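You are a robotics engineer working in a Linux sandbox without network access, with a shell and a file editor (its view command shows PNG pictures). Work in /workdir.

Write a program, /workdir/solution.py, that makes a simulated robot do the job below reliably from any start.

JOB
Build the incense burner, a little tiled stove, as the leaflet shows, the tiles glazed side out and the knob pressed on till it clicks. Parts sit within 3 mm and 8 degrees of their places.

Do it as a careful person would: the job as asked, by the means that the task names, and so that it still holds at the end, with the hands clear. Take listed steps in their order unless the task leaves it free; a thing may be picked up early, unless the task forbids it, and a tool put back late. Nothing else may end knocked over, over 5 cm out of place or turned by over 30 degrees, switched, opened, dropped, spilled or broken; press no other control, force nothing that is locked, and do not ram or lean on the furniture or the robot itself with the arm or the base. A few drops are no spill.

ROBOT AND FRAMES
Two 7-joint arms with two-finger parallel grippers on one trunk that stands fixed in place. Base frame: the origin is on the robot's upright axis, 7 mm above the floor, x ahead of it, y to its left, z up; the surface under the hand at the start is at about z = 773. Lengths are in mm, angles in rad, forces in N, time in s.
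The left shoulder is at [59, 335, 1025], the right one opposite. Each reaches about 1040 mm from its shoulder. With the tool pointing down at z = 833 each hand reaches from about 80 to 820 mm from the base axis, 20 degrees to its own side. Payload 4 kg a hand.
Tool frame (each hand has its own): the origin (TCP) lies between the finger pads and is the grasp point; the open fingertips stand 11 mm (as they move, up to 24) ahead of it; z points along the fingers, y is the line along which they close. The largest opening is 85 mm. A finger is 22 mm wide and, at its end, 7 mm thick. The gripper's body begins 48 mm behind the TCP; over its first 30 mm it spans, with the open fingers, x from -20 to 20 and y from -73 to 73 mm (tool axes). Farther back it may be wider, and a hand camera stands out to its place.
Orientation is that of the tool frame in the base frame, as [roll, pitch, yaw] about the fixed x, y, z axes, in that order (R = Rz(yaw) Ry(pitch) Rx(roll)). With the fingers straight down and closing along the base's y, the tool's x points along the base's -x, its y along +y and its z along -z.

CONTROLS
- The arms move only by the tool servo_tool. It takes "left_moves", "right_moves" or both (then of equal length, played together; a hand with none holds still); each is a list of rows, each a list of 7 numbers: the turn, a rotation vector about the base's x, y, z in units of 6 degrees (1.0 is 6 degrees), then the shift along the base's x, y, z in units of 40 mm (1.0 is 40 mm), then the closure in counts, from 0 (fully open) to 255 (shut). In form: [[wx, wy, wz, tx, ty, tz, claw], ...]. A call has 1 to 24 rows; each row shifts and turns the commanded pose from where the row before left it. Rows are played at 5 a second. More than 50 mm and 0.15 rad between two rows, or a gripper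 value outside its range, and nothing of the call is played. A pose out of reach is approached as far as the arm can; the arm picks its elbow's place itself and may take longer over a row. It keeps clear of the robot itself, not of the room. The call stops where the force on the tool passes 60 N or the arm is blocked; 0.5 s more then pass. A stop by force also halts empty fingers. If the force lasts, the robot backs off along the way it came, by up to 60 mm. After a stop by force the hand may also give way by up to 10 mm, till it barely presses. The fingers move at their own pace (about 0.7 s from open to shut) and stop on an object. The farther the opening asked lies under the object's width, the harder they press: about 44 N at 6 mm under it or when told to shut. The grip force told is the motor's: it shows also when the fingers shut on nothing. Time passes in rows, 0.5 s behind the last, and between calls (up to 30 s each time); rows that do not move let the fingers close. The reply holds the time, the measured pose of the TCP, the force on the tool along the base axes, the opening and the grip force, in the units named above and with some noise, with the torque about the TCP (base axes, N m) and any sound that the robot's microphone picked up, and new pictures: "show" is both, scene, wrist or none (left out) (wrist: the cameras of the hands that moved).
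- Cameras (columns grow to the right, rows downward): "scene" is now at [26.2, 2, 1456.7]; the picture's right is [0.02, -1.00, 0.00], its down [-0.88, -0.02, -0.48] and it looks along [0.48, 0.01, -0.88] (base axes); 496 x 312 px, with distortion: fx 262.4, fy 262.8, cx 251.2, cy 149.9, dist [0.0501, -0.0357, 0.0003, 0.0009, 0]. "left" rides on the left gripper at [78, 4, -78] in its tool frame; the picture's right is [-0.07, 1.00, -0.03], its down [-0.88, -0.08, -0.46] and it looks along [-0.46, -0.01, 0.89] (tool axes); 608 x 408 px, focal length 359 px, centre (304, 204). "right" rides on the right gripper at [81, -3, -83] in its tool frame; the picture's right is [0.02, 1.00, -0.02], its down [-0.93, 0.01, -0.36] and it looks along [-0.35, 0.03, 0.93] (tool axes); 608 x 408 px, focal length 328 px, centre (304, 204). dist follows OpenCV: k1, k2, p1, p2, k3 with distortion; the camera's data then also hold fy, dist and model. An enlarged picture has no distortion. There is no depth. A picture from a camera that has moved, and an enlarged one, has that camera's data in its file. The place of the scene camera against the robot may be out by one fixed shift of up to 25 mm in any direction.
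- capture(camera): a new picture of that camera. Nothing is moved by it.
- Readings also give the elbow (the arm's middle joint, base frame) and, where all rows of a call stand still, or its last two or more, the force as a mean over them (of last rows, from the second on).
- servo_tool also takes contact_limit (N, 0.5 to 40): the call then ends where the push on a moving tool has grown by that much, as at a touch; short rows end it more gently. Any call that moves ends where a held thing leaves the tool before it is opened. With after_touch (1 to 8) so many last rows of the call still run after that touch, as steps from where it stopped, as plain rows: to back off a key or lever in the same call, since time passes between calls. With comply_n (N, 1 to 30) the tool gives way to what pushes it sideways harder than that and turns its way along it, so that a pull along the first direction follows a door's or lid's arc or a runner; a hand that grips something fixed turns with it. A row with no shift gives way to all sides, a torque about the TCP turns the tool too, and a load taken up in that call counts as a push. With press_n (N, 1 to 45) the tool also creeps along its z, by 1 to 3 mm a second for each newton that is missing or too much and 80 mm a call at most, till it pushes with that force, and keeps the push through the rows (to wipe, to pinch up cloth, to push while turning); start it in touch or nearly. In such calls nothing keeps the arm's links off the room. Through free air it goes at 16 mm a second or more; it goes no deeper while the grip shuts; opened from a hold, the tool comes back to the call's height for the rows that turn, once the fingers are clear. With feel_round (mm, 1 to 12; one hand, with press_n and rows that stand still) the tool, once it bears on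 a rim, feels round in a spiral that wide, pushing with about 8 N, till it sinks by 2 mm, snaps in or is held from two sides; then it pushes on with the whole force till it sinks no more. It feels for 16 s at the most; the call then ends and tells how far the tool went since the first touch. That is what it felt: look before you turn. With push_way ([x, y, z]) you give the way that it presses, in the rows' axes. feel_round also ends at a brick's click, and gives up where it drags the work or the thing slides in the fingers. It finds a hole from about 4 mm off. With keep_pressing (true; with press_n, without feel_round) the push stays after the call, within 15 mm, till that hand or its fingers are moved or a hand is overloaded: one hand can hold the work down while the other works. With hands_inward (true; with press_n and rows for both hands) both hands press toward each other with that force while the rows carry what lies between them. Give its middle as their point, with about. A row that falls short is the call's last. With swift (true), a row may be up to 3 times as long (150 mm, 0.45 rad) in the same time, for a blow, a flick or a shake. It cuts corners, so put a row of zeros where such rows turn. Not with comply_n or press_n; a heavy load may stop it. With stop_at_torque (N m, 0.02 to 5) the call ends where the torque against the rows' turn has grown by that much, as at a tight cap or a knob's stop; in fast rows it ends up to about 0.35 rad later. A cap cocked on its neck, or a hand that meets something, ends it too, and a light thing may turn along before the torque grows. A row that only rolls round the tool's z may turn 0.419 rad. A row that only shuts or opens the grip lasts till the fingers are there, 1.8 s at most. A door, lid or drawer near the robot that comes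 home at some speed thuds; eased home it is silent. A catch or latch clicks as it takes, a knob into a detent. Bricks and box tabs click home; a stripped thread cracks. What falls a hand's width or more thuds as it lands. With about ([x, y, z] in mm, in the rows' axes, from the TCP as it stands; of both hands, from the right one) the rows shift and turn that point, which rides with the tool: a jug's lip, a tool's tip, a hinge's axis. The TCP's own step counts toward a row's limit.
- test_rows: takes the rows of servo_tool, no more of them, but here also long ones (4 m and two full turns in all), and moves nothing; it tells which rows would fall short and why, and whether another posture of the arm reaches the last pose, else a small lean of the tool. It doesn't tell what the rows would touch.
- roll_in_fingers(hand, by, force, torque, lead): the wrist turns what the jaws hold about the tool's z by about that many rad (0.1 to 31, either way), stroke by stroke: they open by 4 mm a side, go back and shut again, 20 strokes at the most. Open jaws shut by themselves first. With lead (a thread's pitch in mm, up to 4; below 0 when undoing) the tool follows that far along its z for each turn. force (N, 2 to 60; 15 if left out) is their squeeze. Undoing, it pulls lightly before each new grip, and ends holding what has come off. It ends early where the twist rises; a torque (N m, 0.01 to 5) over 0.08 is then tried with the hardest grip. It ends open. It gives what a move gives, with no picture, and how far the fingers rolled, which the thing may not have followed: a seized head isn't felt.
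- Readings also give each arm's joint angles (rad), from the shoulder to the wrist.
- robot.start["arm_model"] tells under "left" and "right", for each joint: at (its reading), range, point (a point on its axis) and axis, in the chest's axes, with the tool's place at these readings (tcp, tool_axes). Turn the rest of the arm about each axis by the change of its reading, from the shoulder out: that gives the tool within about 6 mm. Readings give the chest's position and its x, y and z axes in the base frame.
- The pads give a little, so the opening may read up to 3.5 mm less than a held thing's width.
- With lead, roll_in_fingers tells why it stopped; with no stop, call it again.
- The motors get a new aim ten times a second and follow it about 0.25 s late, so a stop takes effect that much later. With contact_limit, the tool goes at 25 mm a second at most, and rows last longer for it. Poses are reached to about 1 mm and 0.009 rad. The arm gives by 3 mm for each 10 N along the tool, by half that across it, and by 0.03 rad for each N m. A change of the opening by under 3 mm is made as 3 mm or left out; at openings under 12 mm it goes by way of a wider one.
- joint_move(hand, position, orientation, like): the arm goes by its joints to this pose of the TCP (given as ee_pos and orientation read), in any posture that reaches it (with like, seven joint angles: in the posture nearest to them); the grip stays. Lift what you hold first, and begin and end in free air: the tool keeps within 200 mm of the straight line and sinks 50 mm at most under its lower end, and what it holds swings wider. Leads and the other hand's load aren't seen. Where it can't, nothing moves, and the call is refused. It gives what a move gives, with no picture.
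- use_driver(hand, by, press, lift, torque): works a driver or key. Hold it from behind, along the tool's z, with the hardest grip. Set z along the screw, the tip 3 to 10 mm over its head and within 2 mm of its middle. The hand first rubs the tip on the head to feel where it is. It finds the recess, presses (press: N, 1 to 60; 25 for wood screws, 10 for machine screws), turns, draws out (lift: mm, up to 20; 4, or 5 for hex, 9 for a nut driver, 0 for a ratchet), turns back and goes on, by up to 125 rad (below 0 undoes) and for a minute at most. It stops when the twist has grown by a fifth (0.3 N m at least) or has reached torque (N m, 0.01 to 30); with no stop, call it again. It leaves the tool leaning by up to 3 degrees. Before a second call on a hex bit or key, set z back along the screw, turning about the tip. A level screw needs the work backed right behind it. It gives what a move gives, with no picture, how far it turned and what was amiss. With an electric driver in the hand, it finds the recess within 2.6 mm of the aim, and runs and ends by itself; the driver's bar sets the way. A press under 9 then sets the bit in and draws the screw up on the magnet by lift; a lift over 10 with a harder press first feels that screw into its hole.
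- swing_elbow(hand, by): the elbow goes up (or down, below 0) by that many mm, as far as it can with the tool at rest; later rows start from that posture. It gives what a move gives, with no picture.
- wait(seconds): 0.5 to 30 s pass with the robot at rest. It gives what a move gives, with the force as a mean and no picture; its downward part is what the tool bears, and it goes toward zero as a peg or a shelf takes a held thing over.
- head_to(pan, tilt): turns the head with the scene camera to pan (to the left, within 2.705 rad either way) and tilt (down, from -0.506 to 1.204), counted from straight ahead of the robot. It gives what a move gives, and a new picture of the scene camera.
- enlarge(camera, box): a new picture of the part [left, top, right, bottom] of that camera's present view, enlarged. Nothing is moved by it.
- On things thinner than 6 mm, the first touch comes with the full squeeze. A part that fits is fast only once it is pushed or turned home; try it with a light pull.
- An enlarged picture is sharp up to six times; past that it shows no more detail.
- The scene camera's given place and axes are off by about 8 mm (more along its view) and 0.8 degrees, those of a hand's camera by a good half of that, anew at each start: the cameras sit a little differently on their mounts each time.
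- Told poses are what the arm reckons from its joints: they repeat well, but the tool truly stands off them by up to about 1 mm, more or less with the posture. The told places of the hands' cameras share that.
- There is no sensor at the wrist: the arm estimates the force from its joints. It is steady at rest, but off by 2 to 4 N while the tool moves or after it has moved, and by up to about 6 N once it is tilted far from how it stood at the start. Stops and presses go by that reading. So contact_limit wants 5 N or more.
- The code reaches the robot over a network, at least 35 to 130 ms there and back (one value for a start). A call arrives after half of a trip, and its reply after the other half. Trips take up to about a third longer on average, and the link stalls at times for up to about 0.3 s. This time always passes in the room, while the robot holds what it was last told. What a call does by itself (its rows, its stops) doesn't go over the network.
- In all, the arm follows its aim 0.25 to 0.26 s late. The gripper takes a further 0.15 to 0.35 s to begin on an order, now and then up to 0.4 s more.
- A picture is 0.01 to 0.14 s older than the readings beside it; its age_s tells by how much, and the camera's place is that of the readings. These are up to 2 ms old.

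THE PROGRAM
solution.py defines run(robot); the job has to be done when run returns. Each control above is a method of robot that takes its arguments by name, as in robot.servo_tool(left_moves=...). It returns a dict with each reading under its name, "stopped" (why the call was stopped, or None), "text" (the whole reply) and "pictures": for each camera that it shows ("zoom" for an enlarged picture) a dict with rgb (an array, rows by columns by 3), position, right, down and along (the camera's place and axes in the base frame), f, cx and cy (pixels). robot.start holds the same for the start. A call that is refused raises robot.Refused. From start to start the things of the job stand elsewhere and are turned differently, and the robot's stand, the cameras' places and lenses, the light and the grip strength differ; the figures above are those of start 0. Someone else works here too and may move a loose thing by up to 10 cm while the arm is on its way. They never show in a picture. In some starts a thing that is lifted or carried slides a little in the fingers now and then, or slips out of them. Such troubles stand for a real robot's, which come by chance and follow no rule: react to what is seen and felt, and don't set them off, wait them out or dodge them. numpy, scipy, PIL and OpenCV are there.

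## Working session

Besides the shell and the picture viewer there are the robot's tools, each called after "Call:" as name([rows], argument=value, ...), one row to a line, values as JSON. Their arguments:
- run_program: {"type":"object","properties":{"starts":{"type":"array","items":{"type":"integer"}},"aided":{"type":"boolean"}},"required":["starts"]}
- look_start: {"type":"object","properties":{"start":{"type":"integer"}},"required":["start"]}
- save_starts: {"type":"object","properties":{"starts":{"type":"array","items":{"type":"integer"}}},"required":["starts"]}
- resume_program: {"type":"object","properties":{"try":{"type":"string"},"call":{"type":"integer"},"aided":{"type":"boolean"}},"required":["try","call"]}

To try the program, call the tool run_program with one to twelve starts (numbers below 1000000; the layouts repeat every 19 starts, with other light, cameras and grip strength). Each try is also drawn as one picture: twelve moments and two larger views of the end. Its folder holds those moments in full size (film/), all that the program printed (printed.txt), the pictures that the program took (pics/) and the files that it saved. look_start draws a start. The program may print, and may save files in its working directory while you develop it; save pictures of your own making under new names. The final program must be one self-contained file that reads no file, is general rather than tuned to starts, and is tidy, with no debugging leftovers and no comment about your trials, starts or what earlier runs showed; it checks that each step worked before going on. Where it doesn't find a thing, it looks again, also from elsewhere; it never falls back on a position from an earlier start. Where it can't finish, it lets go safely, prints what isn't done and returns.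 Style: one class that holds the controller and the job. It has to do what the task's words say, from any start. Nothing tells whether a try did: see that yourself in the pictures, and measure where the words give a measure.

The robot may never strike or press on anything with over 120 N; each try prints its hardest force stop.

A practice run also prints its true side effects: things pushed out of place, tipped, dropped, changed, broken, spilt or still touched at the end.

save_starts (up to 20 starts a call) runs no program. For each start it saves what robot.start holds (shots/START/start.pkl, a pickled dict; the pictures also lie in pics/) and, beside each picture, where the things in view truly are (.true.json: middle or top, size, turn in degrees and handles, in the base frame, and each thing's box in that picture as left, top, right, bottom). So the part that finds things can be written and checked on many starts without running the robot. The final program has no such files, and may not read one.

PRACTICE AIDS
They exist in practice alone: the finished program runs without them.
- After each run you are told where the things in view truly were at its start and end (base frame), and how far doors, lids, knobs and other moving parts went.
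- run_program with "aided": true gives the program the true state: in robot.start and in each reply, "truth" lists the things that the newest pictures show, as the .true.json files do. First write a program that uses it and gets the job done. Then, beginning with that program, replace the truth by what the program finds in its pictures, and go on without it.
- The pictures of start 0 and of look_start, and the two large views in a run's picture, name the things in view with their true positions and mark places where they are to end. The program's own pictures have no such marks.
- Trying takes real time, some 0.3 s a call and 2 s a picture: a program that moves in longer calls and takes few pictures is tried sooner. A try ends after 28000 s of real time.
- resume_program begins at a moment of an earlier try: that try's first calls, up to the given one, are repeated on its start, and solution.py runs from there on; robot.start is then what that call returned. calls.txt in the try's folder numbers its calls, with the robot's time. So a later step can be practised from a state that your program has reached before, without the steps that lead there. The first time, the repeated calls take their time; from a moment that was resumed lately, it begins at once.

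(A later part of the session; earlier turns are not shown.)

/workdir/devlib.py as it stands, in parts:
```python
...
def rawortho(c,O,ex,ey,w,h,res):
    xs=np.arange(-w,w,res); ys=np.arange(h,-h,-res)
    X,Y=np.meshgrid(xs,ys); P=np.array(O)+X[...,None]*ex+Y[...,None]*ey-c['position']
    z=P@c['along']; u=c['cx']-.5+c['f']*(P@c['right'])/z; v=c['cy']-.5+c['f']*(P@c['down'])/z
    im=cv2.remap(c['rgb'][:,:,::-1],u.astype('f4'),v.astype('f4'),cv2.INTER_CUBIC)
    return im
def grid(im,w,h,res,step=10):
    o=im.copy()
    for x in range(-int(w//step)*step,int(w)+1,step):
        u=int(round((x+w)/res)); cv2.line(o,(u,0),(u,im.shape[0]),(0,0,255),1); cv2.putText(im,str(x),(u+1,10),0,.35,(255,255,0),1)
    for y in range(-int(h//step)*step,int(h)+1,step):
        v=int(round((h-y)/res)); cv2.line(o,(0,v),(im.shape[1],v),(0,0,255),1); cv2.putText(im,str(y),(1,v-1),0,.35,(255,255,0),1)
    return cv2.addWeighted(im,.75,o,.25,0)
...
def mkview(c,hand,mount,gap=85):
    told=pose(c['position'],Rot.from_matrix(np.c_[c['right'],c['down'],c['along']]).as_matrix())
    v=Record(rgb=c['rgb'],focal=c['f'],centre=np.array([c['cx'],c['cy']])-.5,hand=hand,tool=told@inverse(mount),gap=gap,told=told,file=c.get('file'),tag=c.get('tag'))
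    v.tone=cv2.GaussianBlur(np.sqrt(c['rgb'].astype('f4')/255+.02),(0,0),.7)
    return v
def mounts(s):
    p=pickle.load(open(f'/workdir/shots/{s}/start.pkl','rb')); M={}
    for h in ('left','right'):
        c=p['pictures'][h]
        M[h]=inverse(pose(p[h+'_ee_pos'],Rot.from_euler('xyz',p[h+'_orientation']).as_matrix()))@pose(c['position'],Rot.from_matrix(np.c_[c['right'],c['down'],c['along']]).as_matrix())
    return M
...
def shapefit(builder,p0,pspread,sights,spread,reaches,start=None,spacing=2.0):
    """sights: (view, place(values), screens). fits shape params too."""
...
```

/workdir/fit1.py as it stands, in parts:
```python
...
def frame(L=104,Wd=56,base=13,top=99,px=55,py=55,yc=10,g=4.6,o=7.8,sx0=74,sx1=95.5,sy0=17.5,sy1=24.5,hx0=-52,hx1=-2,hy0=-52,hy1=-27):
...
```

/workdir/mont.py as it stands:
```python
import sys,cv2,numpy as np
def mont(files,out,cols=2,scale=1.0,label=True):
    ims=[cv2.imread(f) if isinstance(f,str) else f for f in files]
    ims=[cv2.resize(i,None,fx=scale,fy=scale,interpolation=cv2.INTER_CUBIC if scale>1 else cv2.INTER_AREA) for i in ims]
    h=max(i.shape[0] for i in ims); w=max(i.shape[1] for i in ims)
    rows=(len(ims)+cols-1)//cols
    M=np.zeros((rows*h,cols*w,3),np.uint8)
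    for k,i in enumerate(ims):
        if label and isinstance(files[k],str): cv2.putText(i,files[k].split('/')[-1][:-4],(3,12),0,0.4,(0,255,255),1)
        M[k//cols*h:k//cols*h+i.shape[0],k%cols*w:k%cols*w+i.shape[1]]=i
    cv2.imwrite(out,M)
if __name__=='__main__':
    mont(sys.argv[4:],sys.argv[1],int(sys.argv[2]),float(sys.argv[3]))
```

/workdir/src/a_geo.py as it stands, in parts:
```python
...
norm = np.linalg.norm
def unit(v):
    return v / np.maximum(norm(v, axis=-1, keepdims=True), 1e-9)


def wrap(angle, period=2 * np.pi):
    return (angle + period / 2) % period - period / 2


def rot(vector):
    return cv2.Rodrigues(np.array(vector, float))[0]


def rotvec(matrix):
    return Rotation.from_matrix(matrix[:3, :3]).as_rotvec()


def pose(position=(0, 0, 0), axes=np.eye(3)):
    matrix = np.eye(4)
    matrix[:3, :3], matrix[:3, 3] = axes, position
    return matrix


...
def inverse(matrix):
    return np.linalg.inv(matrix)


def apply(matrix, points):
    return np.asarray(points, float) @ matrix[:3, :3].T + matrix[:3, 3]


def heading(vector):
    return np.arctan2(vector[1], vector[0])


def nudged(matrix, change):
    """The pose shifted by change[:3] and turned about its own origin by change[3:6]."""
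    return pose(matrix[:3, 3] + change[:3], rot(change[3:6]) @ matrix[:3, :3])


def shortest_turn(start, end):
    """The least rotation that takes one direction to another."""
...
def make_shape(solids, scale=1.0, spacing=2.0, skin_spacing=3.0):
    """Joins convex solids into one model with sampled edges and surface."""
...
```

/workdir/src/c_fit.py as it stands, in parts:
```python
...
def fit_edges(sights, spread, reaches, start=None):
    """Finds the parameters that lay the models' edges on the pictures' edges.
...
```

View /workdir/tmp/a.png

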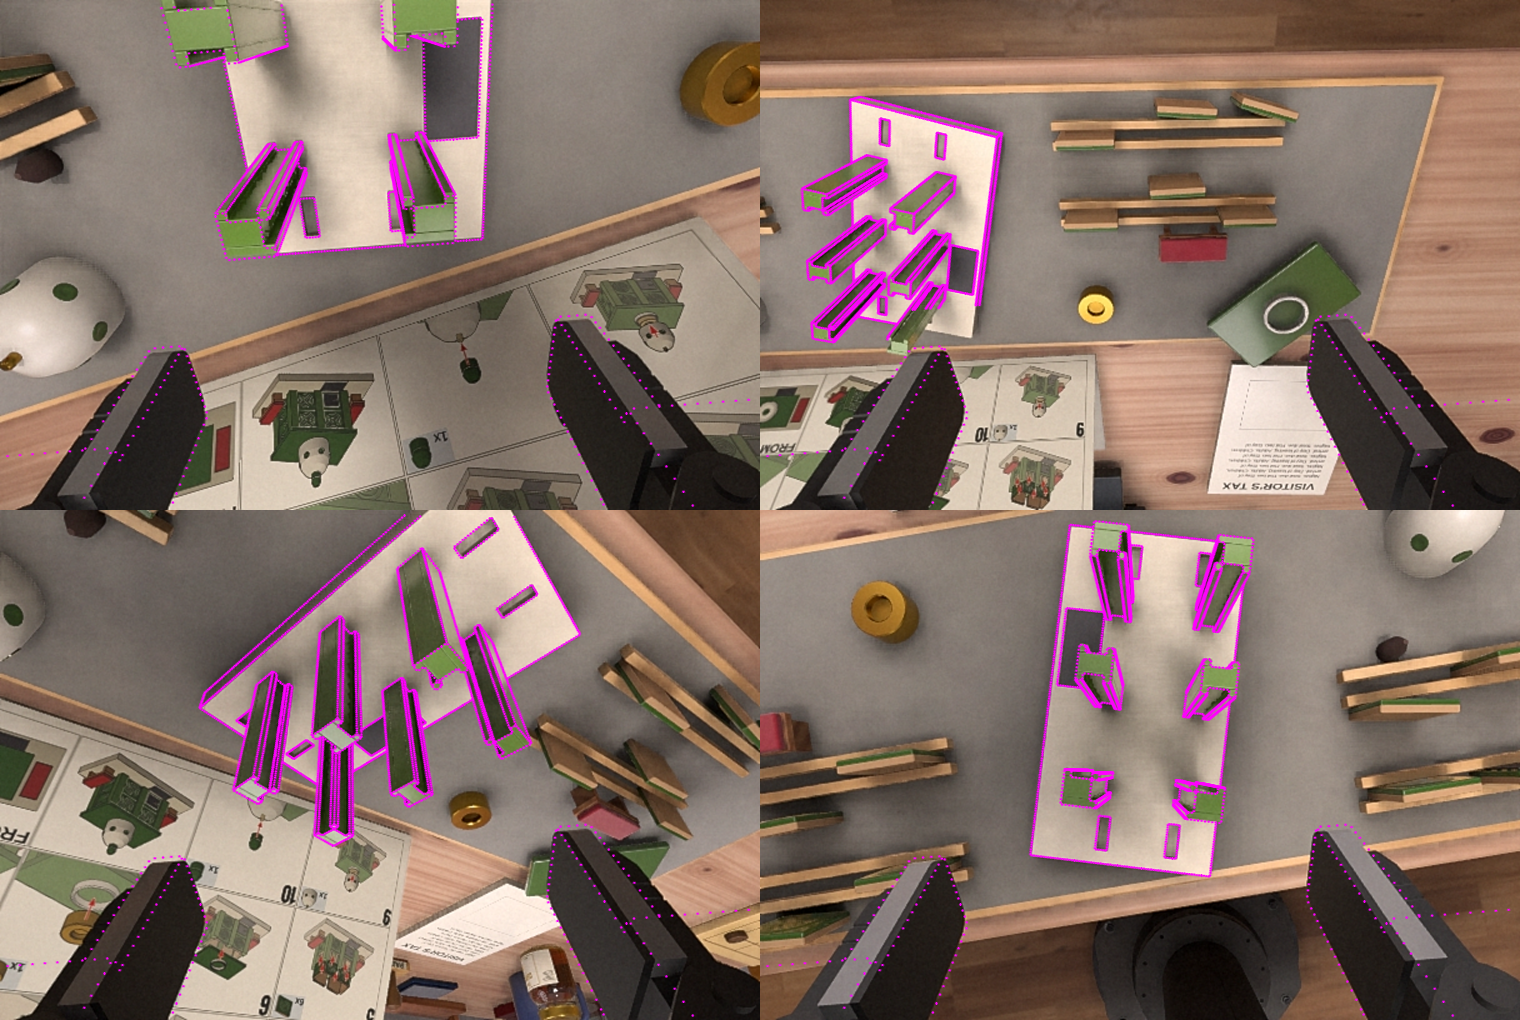

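```bash
cd /workdir; cat > src/e_arm.py <<'E'

# ---------------------------------------------------------------- the arms' reach

DOWN = np.diag([-1.0, 1.0, -1.0])
UPPER_ARM, FOREARM, WRIST_TO_TOOL = 420.8, 314.3, 309.5


def tool_axes(spin, pitch=0.0, roll=0.0):
    """Fingers down, spun about the upright, then tipped about the tool's y and x."""
    return rot(Z * spin) @ DOWN @ rot(Y * pitch) @ rot(X * roll)


def lean_and_spin(tool):
    lean = shortest_turn(-Z, tool[:3, 2])
    return rotvec(lean), heading(-lean.T @ tool[:3, 0])


def posture(shoulder, tool):
    """With the elbow up: the margin (mm) to the arm's limits, and the last joint's angle."""
    reach = tool[:3, 3] - WRIST_TO_TOOL * tool[:3, 2] - shoulder
    span = norm(reach)
    way = reach / span
    along = (UPPER_ARM ** 2 - FOREARM ** 2 + span ** 2) / (2 * span)
    elbow = along * way + np.sqrt(max(UPPER_ARM ** 2 - along ** 2, 1.0)) * unit(Z - way[2] * way)
    forearm = unit(reach - elbow) @ tool[:3, :3]
    bend = np.arccos(np.clip(forearm[2], -1, 1))
    margin = min(span - 250, 722 - span, (bend - 0.22) * 200, (1.98 - bend) * 200, reach[0] - 90)
    return margin, heading(forearm)


def straight_path(start, end, extra_spin=0.0, step=42.0):
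    """Poses from start (left out) to end, one for each row, slower at both ends."""
    (lean, spin), (end_lean, end_spin) = lean_and_spin(start), lean_and_spin(end)
    swing, shift = wrap(end_spin - spin) + extra_spin, end[:3, 3] - start[:3, 3]
    rows = max(norm(shift) / step, (abs(swing) + norm(end_lean - lean)) / 0.14)
    lengths = np.r_[0.5, np.ones(int(np.ceil(rows)) - 1), 0.5] if rows > 0.5 else np.ones(1)
    return [pose(start[:3, 3] + s * shift, rot(lean + s * (end_lean - lean)) @ tool_axes(spin + s * swing))
            for s in np.cumsum(lengths) / lengths.sum()]

E
python3 - <<'E'
from devlib import *
exec(open('src/e_arm.py').read())
for s in (1,7):
  for p in pickle.load(open(f'runs/006_start{s}/log.pkl','rb'))[::2]:
    T=pose(p['ee'],Rot.from_euler('xyz',p['ori']).as_matrix()); S=np.array([59,335 if p['hand']=='left' else -335,1025])
    q=p['q']; d=np.sqrt(420.8**2+314.3**2+2*420.8*314.3*np.cos(q[3]))
    print(p['hand'],np.array(posture(S,T)),q, round(d),round(norm(T[:3,3]-309.5*T[:3,2]-S)))
E
```

```text
left [59.688  2.856] [-0.778, 0.62, -1.025, 1.082, 0.517, 1.787, 3.058] 633 627
left [59.644 -2.852] [-0.204, 0.602, -0.984, 1.096, 0.435, 1.751, 2.496] 630 628
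left [157.99   -1.587] [0.401, 0.56, -0.679, 1.45, 0.716, 1.33, 1.332] 555 555
left [165.49   -1.509] [-0.311, 0.592, -0.838, 1.47, 0.122, 1.103, 1.115] 550 547
left [77.792  1.002] [0.227, 0.23, -0.634, 1.99, -2.405, -0.691, 1.948] 410 409
left [102.212  -0.078] [-0.742, 0.607, -1.234, 1.3, -2.571, -1.607, 2.744] 589 583
right [52.953  2.887] [-0.246, 0.702, -1.173, 1.019, 0.586, 1.836, 2.452] 644 641
right [29.578  2.458] [0.41, 0.956, -0.979, 0.696, 0.75, 1.721, 2.159] 692 692
right [141.593   0.313] [0.59, 0.525, -0.641, 1.567, 0.827, 1.087, 0.058] 526 526
right [24.438  3.102] [0.34, 0.293, -0.424, 2.431, -0.208, -0.419, 0.272] 275 274
right [81.302 -0.557] [0.333, 0.529, -0.419, 1.07, -2.932, -1.583, 2.445] 635 636
left [58.734  2.785] [-0.857, 0.738, -1.203, 1.016, 0.688, 1.854, 3.054] 644 639
left [65.974 -2.947] [-0.363, 0.663, -1.169, 1.133, 0.545, 1.766, 2.498] 623 619
left [172.518  -1.646] [0.171, 0.548, -0.846, 1.574, 0.794, 1.281, 1.325] 524 522
left [158.401  -1.666] [-0.522, 0.686, -0.998, 1.457, 0.251, 1.154, 1.161] 553 549
left [48.836  0.763] [0.611, 0.073, 0.082, 2.176, 0.407, 0.456, -0.717] 354 357
left [105.069  -0.27 ] [-0.185, 0.372, 0.147, 1.314, -0.054, 1.459, 0.332] 586 586
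right [40.736  2.694] [0.075, 0.777, -1.04, 0.822, 0.597, 1.869, 2.34] 675 674
right [-24.067   2.427] [0.686, 1.051, -0.072, 0.075, 0.017, 2.063, 2.433] 735 738
right [135.747   0.357] [1.243, 0.595, 0.377, 1.342, 0.18, 0.984, 0.541] 580 586
right [42.539 -3.087] [-0.005, 0.688, -1.129, 2.327, -0.88, -0.784, 1.054] 307 304
right [85.355 -0.612] [0.127, 0.724, -1.126, 1.054, -2.496, -1.688, 2.105] 638 636
```

```bash
cd /workdir; python3 - <<'E'
import re
s=open('src/e_arm.py').read()
s=s.replace("""    elbow = along * way + np.sqrt(max(UPPER_ARM ** 2 - along ** 2, 1.0)) * unit(Z - way[2] * way)
""","""    up = Z + 0.25 * np.sign(shoulder[1]) * Y
    elbow = along * way + np.sqrt(max(UPPER_ARM ** 2 - along ** 2, 1.0)) * unit(up - (up @ way) * way)
""")
open('src/e_arm.py','w').write(s)
E
cat > base1.py <<'E'
import pickle,time
LOG=open('log.txt','w')
def say(*a): print(*a,file=LOG,flush=True)
np.set_printoptions(precision=2,suppress=True,linewidth=200)
class B:
    def __init__(s,robot):
        s.r=robot; s.st=robot.start; s.claw={'left':0,'right':0}; s.log=[]
        s.aim={h:s.tool(h) for h in s.claw}; s.M={}; s.f={}
        for h in s.claw:
            c=robot.start['pictures'][h]; s.f[h]=c['f']
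            s.M[h]=inverse(s.tool(h))@pose(c['position'],np.c_[c['right'],c['down'],c['along']])
    def tool(s,h): return pose(s.st[h+'_ee_pos'],Rotation.from_euler('xyz',s.st[h+'_orientation']).as_matrix())
    def play(s,h,path,gap=None,**kw):
        if gap is not None: s.claw[h]=int(round(np.clip(255*(1-gap/85.),0,255)))
        rows=[];a=s.aim[h]
        for b in path:
            rows.append([*map(float,rotvec(b[:3,:3]@a[:3,:3].T)/np.radians(6)),*map(float,(b[:3,3]-a[:3,3])/40),s.claw[h]]); a=b
        s.aim[h]=a
        for i in range(0,len(rows),24):
            s.st=s.r.servo_tool(**{h+'_moves':rows[i:i+24]},**kw)
            if s.st['stopped']: break
        T=s.tool(h)
        extra=[l for l in s.st['text'].split('\n') if not l.startswith(('left_','right_','chest','head pan','time_s'))]
        say(h,a[:3,3],'err',T[:3,3]-a[:3,3],1000*rotvec(T@inverse(a)),'F',s.st[h+'_contact_force'],'gap',s.st[h+'_finger_gap'],s.st[h+'_grip_force'],'q',np.array(s.st[h+'_joint angles']),'t',s.st['time_s'],s.st['stopped'],extra)
        if s.st['stopped'] or norm(T[:3,3]-a[:3,3])>4: s.aim[h]=T
    def go(s,h,p,R=None,gap=None,step=42,extra=0,**kw):
        s.play(h,straight_path(s.aim[h],pose(p,s.aim[h][:3,:3] if R is None else R),extra,step),gap,**kw)
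    def by(s,h,d,**kw): s.go(h,s.aim[h][:3,3]+d,**kw)
    def grip(s,h,gap): s.play(h,[s.aim[h]],gap)
    def pic(s,h,box=None,tag=''):
        o=s.r.capture(camera=h) if box is None else s.r.enlarge(camera=h,box=[int(b) for b in box])
        p=dict(o['pictures'][h if box is None else 'zoom'])
        p.update(hand=h,tag=tag,tools={k:s.tool(k) for k in s.claw},gaps={k:s.st[k+'_finger_gap'] for k in s.claw},truth=o.get('truth'))
        s.log.append(p); return p
    def zoom(s,h,P,size,tag=''):
        d=apply(inverse(s.tool(h)@s.M[h]),P); u,v=d[:2]/d[2]*s.f[h]+(304,204)
        hh=min(204,size/2*s.f[h]/d[2]); w=hh*304/204
        u=np.clip(u,w,608-w); v=np.clip(v,hh,408-hh)
        return s.pic(h,[u-w,v-hh,u+w,v+hh],tag)
    def view(s,h,T,D,R,size,tag,extra=0):
        M=s.M[h]; d=unit(R@M[:3,:3]@np.array([0,-0.1,1.]))
        s.go(h,np.array(T)-D*d-R@M[:3,3],R,extra=extra); s.st=s.r.wait(seconds=0.5)
        return s.zoom(h,T,size,tag)
    def save(s,name='log.pkl'): pickle.dump(s.log,open(name,'wb'))
def run(robot):
    b=B(robot)
    try: job(b,robot)
    finally: b.save()
E
cat > exp.py <<'E'
def job(b,robot):
    A=tool_axes; L,R='left','right'
    b.go(R,[450,-380,1050],A(-0.6))
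    for sp,p in ((0.2,0.3),(1.24,0.35),(1.0,-0.3),(2.3,0.1)):
        b.view(L,[490,16,835],250,A(sp,p),190,'frame')
    b.go(L,[480,250,1000],A(1.5))
    for tag,T,size in (('dish',[582,163,790],60),('cornice',[603,349,795],150),('bench',[519,258,798],80),('tile',[462,245,802],70)):
        for sp,p in ((0.5,-0.3),(1.5,0.35),(2.2,-0.3)):
            b.view(L,T,250,A(sp,p),size,tag)
            if tag=='tile': b.zoom(L,[480,240,790],190,'rack')
    b.go(L,[450,380,1050],A(1.0))
    for tag,T,size in (('dome',[556,-191,810],90),('cone',[490,-150,792],70),('knob',[516,-412,790],60),('bench',[590,-389,798],80)):
        for sp,p in ((-0.7,-0.35),(-1.5,0.35),(-2.4,-0.25)):
            b.view(R,T,250,A(sp,p),size,tag)
    # lift cornice and look at it and at the hand from the side
    b.go(R,[480,-250,1050],A(-1.0))
    b.go(L,[603,349,900],A(np.radians(40)),gap=65)
    b.go(L,[603,349,821]); b.grip(L,0); b.pic(L,None,'held')
    b.by(L,[0,0,200]); b.go(L,[480,230,1080],A(0.6))
    b.view(R,[480,230,1080],330,A(1.57,-1.0),330,'side',extra=0)
    b.view(R,[480,230,1050],300,A(1.57,-1.35),150,'under')
    b.go(L,[480,230,1080],A(1.57)); b.pic(R,None,'side')
    b.go(L,[480,230,1080],A(3.14)); b.pic(R,None,'side')
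E
cat > mk.sh <<'E'
cat src/a_geo.py src/e_arm.py base1.py exp.py > solution.py
E
python3 - <<'E'
from devlib import *
exec(open('src/e_arm.py').read())
M=mounts(0)['right']
for T,D,R in (([480,230,1080],330,tool_axes(1.57,-1.0)),([480,230,1050],300,tool_axes(1.57,-1.35)),([480,230,1080],330,tool_axes(-1.57,1.6)),([480,230,1080],330,tool_axes(-1.57,2.0))):
    d=unit(R@M[:3,:3]@np.array([0,-0.1,1.])); p=np.array(T)-D*d-R@M[:3,3]
    print(p,p+R@M[:3,3],p-309*R[:,2],posture(np.array([59,-335,1025]),pose(p,R)))
E
```

```text
[ 486.789   27.336 1203.595] [ 489.219  -84.381 1179.897] [ 486.581 -232.678 1370.549] (np.float64(162.71479737276672), np.float64(-1.6905280806192793))
[ 485.928   27.204 1097.88 ] [ 488.37   -69.615 1037.311] [ 485.687 -274.295 1165.553] (np.float64(174.4063670937552), np.float64(-0.8300721237913323))
[ 473.239   -7.375 1078.563] [ 470.786  -90.888 1156.46 ] [ 473.485 -316.243 1069.541] (np.float64(126.40850871811433), np.float64(2.6627287852635884))
[473.224  11.922 986.241] [ 470.79   -95.333 1025.467] [ 473.448 -269.05   857.652] (np.float64(45.62525480534241), np.float64(3.087544775430201))
```

```bash
cd /workdir; python3 - <<'E'
s=open('exp.py').read()
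i=s.index("    b.view(R,[480,230,1080],330")
s=s[:i]+"""    b.view(R,[500,230,1130],400,A(-1.57,1.5),330,'side')
    b.go(L,[500,230,1080],A(1.57)); b.zoom(R,[500,230,1130],260,'side')
    b.go(L,[500,230,1080],A(3.14)); b.zoom(R,[500,230,1130],260,'side')
    b.go(L,[500,230,1080],A(1.57)); b.go(L,[500,200,1100],A(1.57,1.3)); b.zoom(R,[500,170,1100],160,'under')
    b.go(L,[500,200,1100],A(1.57,0.6)); b.zoom(R,[500,180,1080],160,'under')
    b.go(L,[500,230,1000],A(1.57))
    b.go(L,[603,349,900],A(np.radians(40))); b.go(L,[603,349,826]); b.by(L,[0,0,-10],step=2,contact_limit=6); b.grip(L,0); b.by(L,[0,0,1]); b.grip(L,85); b.by(L,[0,0,100])
    b.go(L,[500,230,1080],A(1.57)); b.zoom(R,[500,230,1130],260,'side')
    b.grip(L,8); b.zoom(R,[500,230,1130],260,'side'); b.zoom(R,[500,230,1100],130,'side'); b.pic(L,None,'shut')
    b.go(L,[500,230,1080],A(3.14)); b.zoom(R,[500,230,1100],130,'side')
"""
s=s.replace("[480,230,1080],A(0.6)","[500,230,1080],A(0.6)")
open('exp.py','w').write(s)
E
sh mk.sh
```

```text
(no output)
```

Call:
run_program(starts=[0], aided=true)

```text
start 0: the program ran to its end; ended at 180 s after 125 calls; force stops 0; side effects: none; picture: runs/007_start0/film.png
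truly, at the start (base frame, mm): model stove frame middle [490.0, 16.0, 831.0], turned 161.0 degrees; model bench middle [519.0, 258.0, 798.0], turned -3.0 degrees; model bench middle [590.0, -389.0, 798.0], turned 32.0 degrees; fire door tile middle [395.0, -204.0, 802.0], turned 87.0 degrees; stove tile middle [399.0, 254.0, 802.0], turned 82.0 degrees; stove tile middle [403.0, 315.0, 802.0], turned 71.0 degrees; stove tile middle [399.0, -137.0, 802.0], turned 87.0 degrees; stove tile middle [417.0, 175.0, 802.0], turned 87.0 degrees; stove tile middle [391.0, -270.0, 802.0], turned 87.0 degrees; stove tile middle [485.0, 171.0, 802.0], turned 87.0 degrees; stove tile middle [462.0, 245.0, 802.0], turned 89.0 degrees; stove tile middle [493.0, 304.0, 802.0], turned 87.0 degrees; stove tile middle [448.0, -136.0, 802.0], turned 78.0 degrees; stove tile middle [464.0, -208.0, 802.0], turned 87.0 degrees; stove tile middle [460.0, -274.0, 802.0], turned 87.0 degrees; stove cornice middle [603.0, 349.0, 794.0], turned 130.0 degrees
truly, at the end (base frame, mm): model stove frame middle [490.0, 16.0, 831.0], turned 161.0 degrees; model bench middle [519.0, 258.0, 798.0], turned -3.0 degrees; model bench middle [590.0, -389.0, 798.0], turned 32.0 degrees; fire door tile middle [395.0, -204.0, 802.0], turned 87.0 degrees; stove tile middle [399.0, 254.0, 802.0], turned 82.0 degrees; stove tile middle [403.0, 315.0, 802.0], turned 71.0 degrees; stove tile middle [399.0, -137.0, 802.0], turned 87.0 degrees; stove tile middle [417.0, 175.0, 802.0], turned 87.0 degrees; stove tile middle [391.0, -270.0, 802.0], turned 87.0 degrees; stove tile middle [485.0, 171.0, 802.0], turned 87.0 degrees; stove tile middle [462.0, 245.0, 802.0], turned 89.0 degrees; stove tile middle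 [493.0, 304.0, 802.0], turned 87.0 degrees; stove tile middle [448.0, -136.0, 802.0], turned 78.0 degrees; stove tile middle [464.0, -208.0, 802.0], turned 87.0 degrees; stove tile middle [460.0, -274.0, 802.0], turned 87.0 degrees; stove cornice middle [604.0, 347.0, 794.0], turned 130.0 degrees
```

```bash
cd /workdir; tail -24 runs/007_start0/log.txt | cut -c1-330 | sed -n '2,4p;15,21p'; python3 - <<'E'
from devlib import *
L=pickle.load(open('runs/007_start0/log.pkl','rb'))
seen={}
for p in L:
    for t in p['truth'] or []:
        if t['name'] not in seen: seen[t['name']]=1; print({k:v for k,v in t.items() if k!='box'})
mont([p['rgb'][:,:,::-1] for p in L if p['tag'] in('dish','bench','tile','dome','cone','knob','rack')],'tmp/a.png',6,.43)
mont([p['rgb'][::-1,::-1,::-1] for p in L if p['tag'] in('side','under','held','shut')][2:],'tmp/b.png',3,.8)
E
```

```text
right [ 480. -250. 1050.] err [-1.5 -0.1 -0.8] [-3.38 -0.29  5.4 ] F [0.6, -0.3, -0.2] gap 85.2 0.1 q [-0.18  0.33 -0.51  1.49  0.17  1.36  1.8 ] t 130.7 None ["right joints allow a turn about the tool's z of: [5.236, -2.094]"]
left [603. 349. 900.] err [-0.2 -0.6  0.1] [ 4.44 -2.8   1.46] F [-1.1, -0.3, -0.2] gap 65.2 0.0 q [-0.09  0.68 -0.1   1.37  0.07  1.09  2.42] t 133.5 None ["left joints allow a turn about the tool's z of: [1.222, -6.283]"]
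left [603. 349. 821.] err [-0.3 -0.6 -0.3] [ 3.15 -1.27  1.46] F [-0.4, -1.2, -0.4] gap 65.2 0.0 q [-0.09  0.78 -0.1   1.46  0.09  0.91  2.4 ] t 134.6 None ["left joints allow a turn about the tool's z of: [1.222, -6.283]"]
left [603. 349. 900.] err [ 0.4 -0.9  0.3] [-1.22 -1.03  6.46] F [-1.6, -2.2, -0.3] gap 44.0 43.1 q [-0.12  0.69 -0.15  1.36  0.1   1.1   2.39] t 164.0 None ["left joints allow a turn about the tool's z of: [1.222, -6.283]"]
left [603. 349. 826.] err [ 0.6 -1.2  0.2] [-1.22 -1.03  6.46] F [-1.6, -1.7, -2.0] gap 44.0 43.5 q [-0.12  0.78 -0.15  1.45  0.13  0.93  2.37] t 165.2 None ["left joints allow a turn about the tool's z of: [1.222, -6.283]"]
left [603. 349. 816.] err [ 1.  -1.6  5.5] [-0.45 -0.38  5.46] F [-0.6, -3.1, -0.1] gap 44.0 43.5 q [-0.12  0.79 -0.15  1.45  0.13  0.92  2.37] t 167.0 stopped in row 6 (left hand): the force on the tool changed by as much as was asked; the commanded pose now lies on the row's line, as far along as the tool got ["left joints all
left [604.  347.4 821.5] err [0. 0. 0.] [0.76 0.65 2.  ] F [-0.5, -3.2, 0.0] gap 44.0 43.5 q [-0.12  0.79 -0.15  1.45  0.13  0.92  2.37] t 168.5 None ["left joints allow a turn about the tool's z of: [1.222, -6.283]"]
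left [604.  347.4 822.5] err [ 0.  0. -1.] [0.76 0.65 2.  ] F [-0.7, -3.0, -0.1] gap 44.0 43.2 q [-0.12  0.79 -0.15  1.45  0.13  0.92  2.37] t 169.3 None ["left joints allow a turn about the tool's z of: [1.222, -6.283]"]
left [604.  347.4 822.5] err [ 0.   1.3 -1.1] [1.67 1.41 0.  ] F [-0.8, -2.7, 1.3] gap 85.2 0.1 q [-0.12  0.79 -0.15  1.45  0.13  0.92  2.37] t 171.2 None ["left joints allow a turn about the tool's z of: [1.222, -6.283]"]
left [604.  347.4 922.5] err [-0.3  1.2 -0.5] [ 0.14  0.12 -0.  ] F [-1.5, -1.1, -0.6] gap 85.2 0.0 q [-0.14  0.67 -0.18  1.33  0.12  1.16  2.38] t 172.5 None ["left joints allow a turn about the tool's z of: [1.222, -6.283]"]
{'name': 'model stove frame', 'centre': [490.0, 16.0, 831.0], 'size': [208.0, 112.0, 99.0], 'yaw': 161.0, 'tilt': 0, 'foot_top_z': [781.0, 880.0]}
{'name': 'model bench', 'centre': [519.0, 258.0, 798.0], 'size': [23.0, 61.0, 33.0], 'yaw': -3.0, 'tilt': 0, 'foot_top_z': [781.0, 815.0]}
{'name': 'fire door tile', 'centre': [395.0, -204.0, 802.0], 'size': [45.0, 9.0, 41.0], 'yaw': 87.0, 'tilt': 0, 'foot_top_z': [781.0, 823.0]}
{'name': 'stove tile', 'centre': [399.0, 254.0, 802.0], 'size': [45.0, 8.0, 41.0], 'yaw': 82.0, 'tilt': 0, 'foot_top_z': [781.0, 823.0]}
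{'name': 'stove cornice', 'centre': [603.0, 349.0, 794.0], 'size': [135.0, 80.0, 24.0], 'yaw': 130.0, 'tilt': 0, 'foot_top_z': [781.0, 806.0]}
```

View /workdir/tmp/a.png

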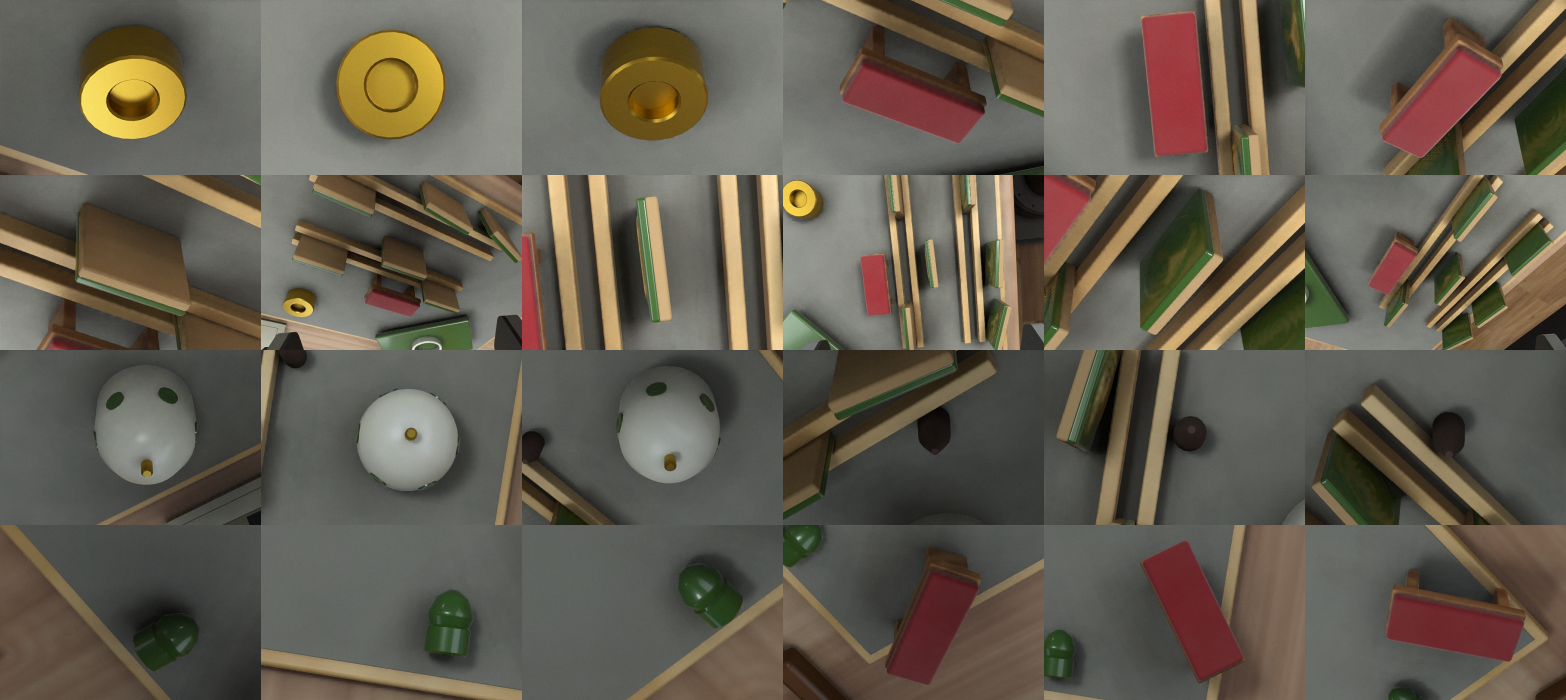

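View /workdir/tmp/b.png

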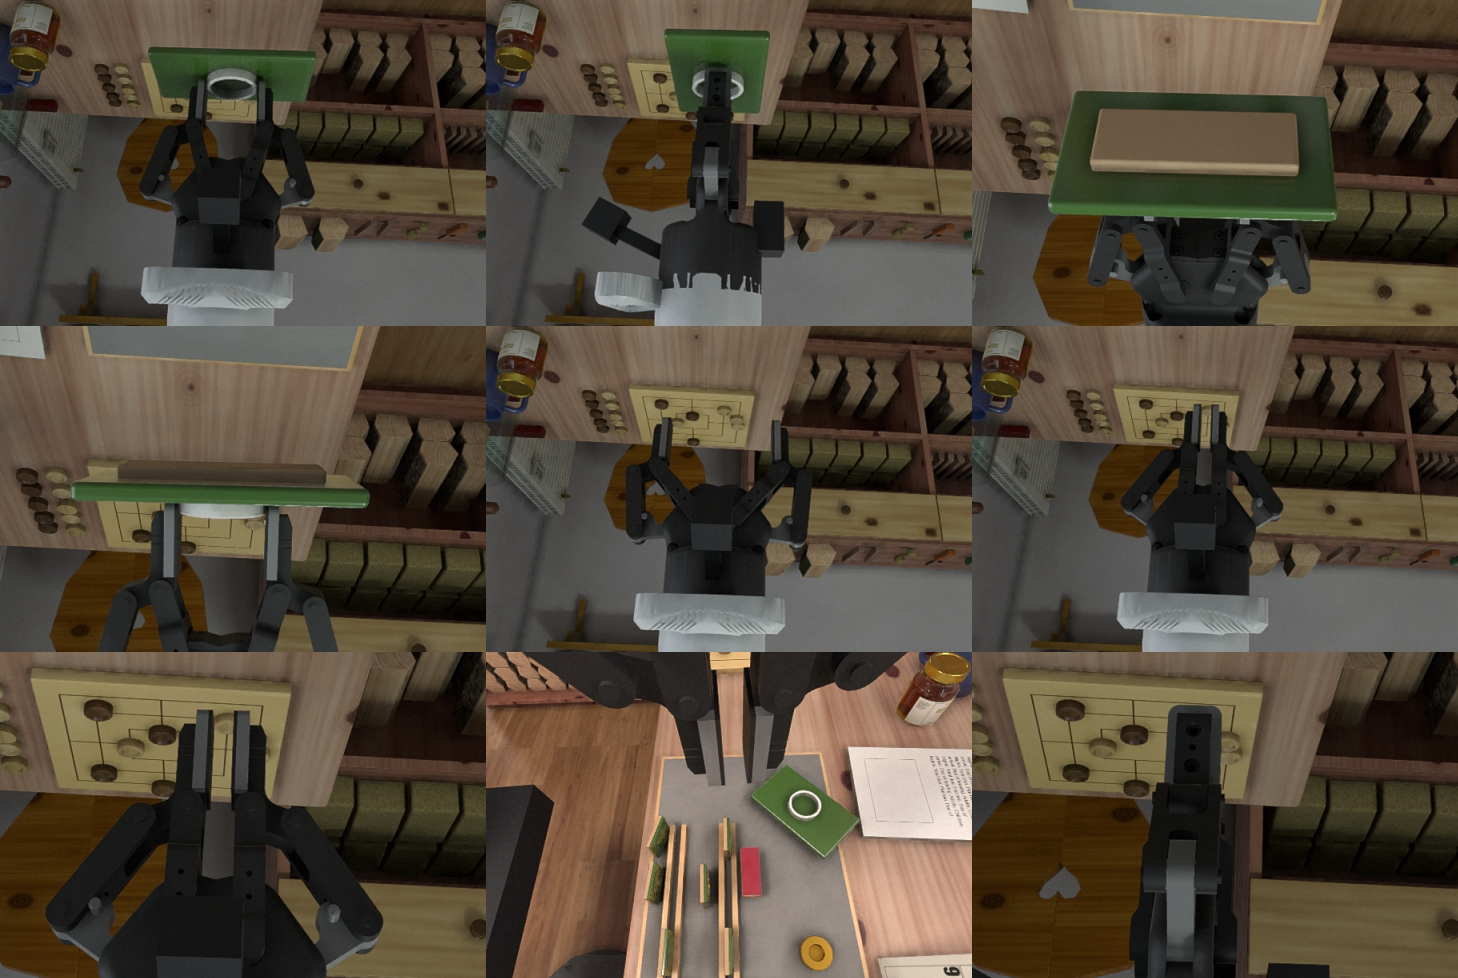

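```bash
cd /workdir; cat > fit2.py <<'E'
from devlib import *
import inspect
from fit1 import frame,fingers
L=pickle.load(open('runs/007_start0/log.pkl','rb')); M=mounts(0); CAL=pickle.load(open('tmp/cal0.pkl','rb'))
V=[]
for p in L:
    v=mkview(p,p['hand'],M[p['hand']]); v.tools=p['tools']; v.cam=v.tool@CAL[v.hand]; V.append(v)
def ortho(v,O,ex,ey,w,h,res):
    c=dict(position=v.cam[:3,3],right=v.cam[:3,0],down=v.cam[:3,1],along=v.cam[:3,2],f=v.focal,cx=v.centre[0]+.5,cy=v.centre[1]+.5,rgb=(255*(v.rgb/255)**.6).astype('u1'))
    return grid(rawortho(c,O,ex,ey,w,h,res),w,h,res)
def defaults(f): return {k:v.default for k,v in inspect.signature(f).parameters.items()}
if __name__=='__main__':
    S=[v for v in V if v.tag=='side']; U=[v for v in V if v.tag=='under']
    ims=[]
    for v,ax in ((S[3],1),(S[4],1),(S[2],0)):
        T=v.tools['left']; ims.append(ortho(v,apply(T,[0,0,-60]),T[:3,ax],-T[:3,2],100,100,.4))
    v=S[6];T=v.tools['left']; ims.append(ortho(v,apply(T,[0,0,-20]),T[:3,0],-T[:3,2],50,50,.2))
    v=U[0];T=v.tools['left']; ims.append(ortho(v,apply(T,[0,0,39.5]),T[:3,1],T[:3,0],75,75,.3))
    v=U[1];T=v.tools['left']; ims.append(ortho(v,apply(T,[22,0,0]),T[:3,1],-T[:3,2],75,75,.3))
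    mont(ims,'tmp/a.png',3)
    # frame with per-view freedom
    F=pose([490,16.5,781.5],rot(Z*(np.radians(161)-.006)))
    use=[v for v in V if v.tag=='frame']
    def placer(v,k): return lambda x: inverse(nudged(v.cam,x[6*k:6*k+6]))@F
    p0=defaults(frame); p0.update(base=16,yc=8.8,sx0=74.7,sy0=18,sy1=25.2,hx1=-3,hy1=-27.7)
    sp=[2,2,2,.003,.003,.003]*4
    sh=make_shape(frame(**p0)); r=fit_edges([(v,sh,placer(v,k),[]) for k,v in enumerate(use)],sp,[2,2,1.5,1,1,.7]); print(r.shares)
    p,x=shapefit(frame,p0,{'L':1e-3},[(v,placer(v,k),[]) for k,v in enumerate(use)],sp,[1,1,.7,.7,.5,.5],r.values); print(x.reshape(4,6))
E
python3 fit2.py
```

```text
[0.783 0.826 0.831 0.842]
med resid mm 0.098 L=104.00 Wd=55.81 base=15.02(±0.4) top=98.43(±0.4) px=54.91 py=54.80 yc=8.81 g=4.60 o=7.72 sx0=74.78 sx1=95.70 sy0=17.86 sy1=25.27 hx0=-51.89(±0.1) hx1=-3.04(±0.1) hy0=-51.94 hy1=-27.56
[[ 0.503  0.035  1.911  0.001  0.001 -0.   ]
 [-0.142  0.934  1.849 -0.003 -0.    -0.   ]
 [-0.288 -0.415  2.432 -0.005  0.001 -0.001]
 [-0.579  0.718  2.552 -0.005 -0.005 -0.   ]]
```

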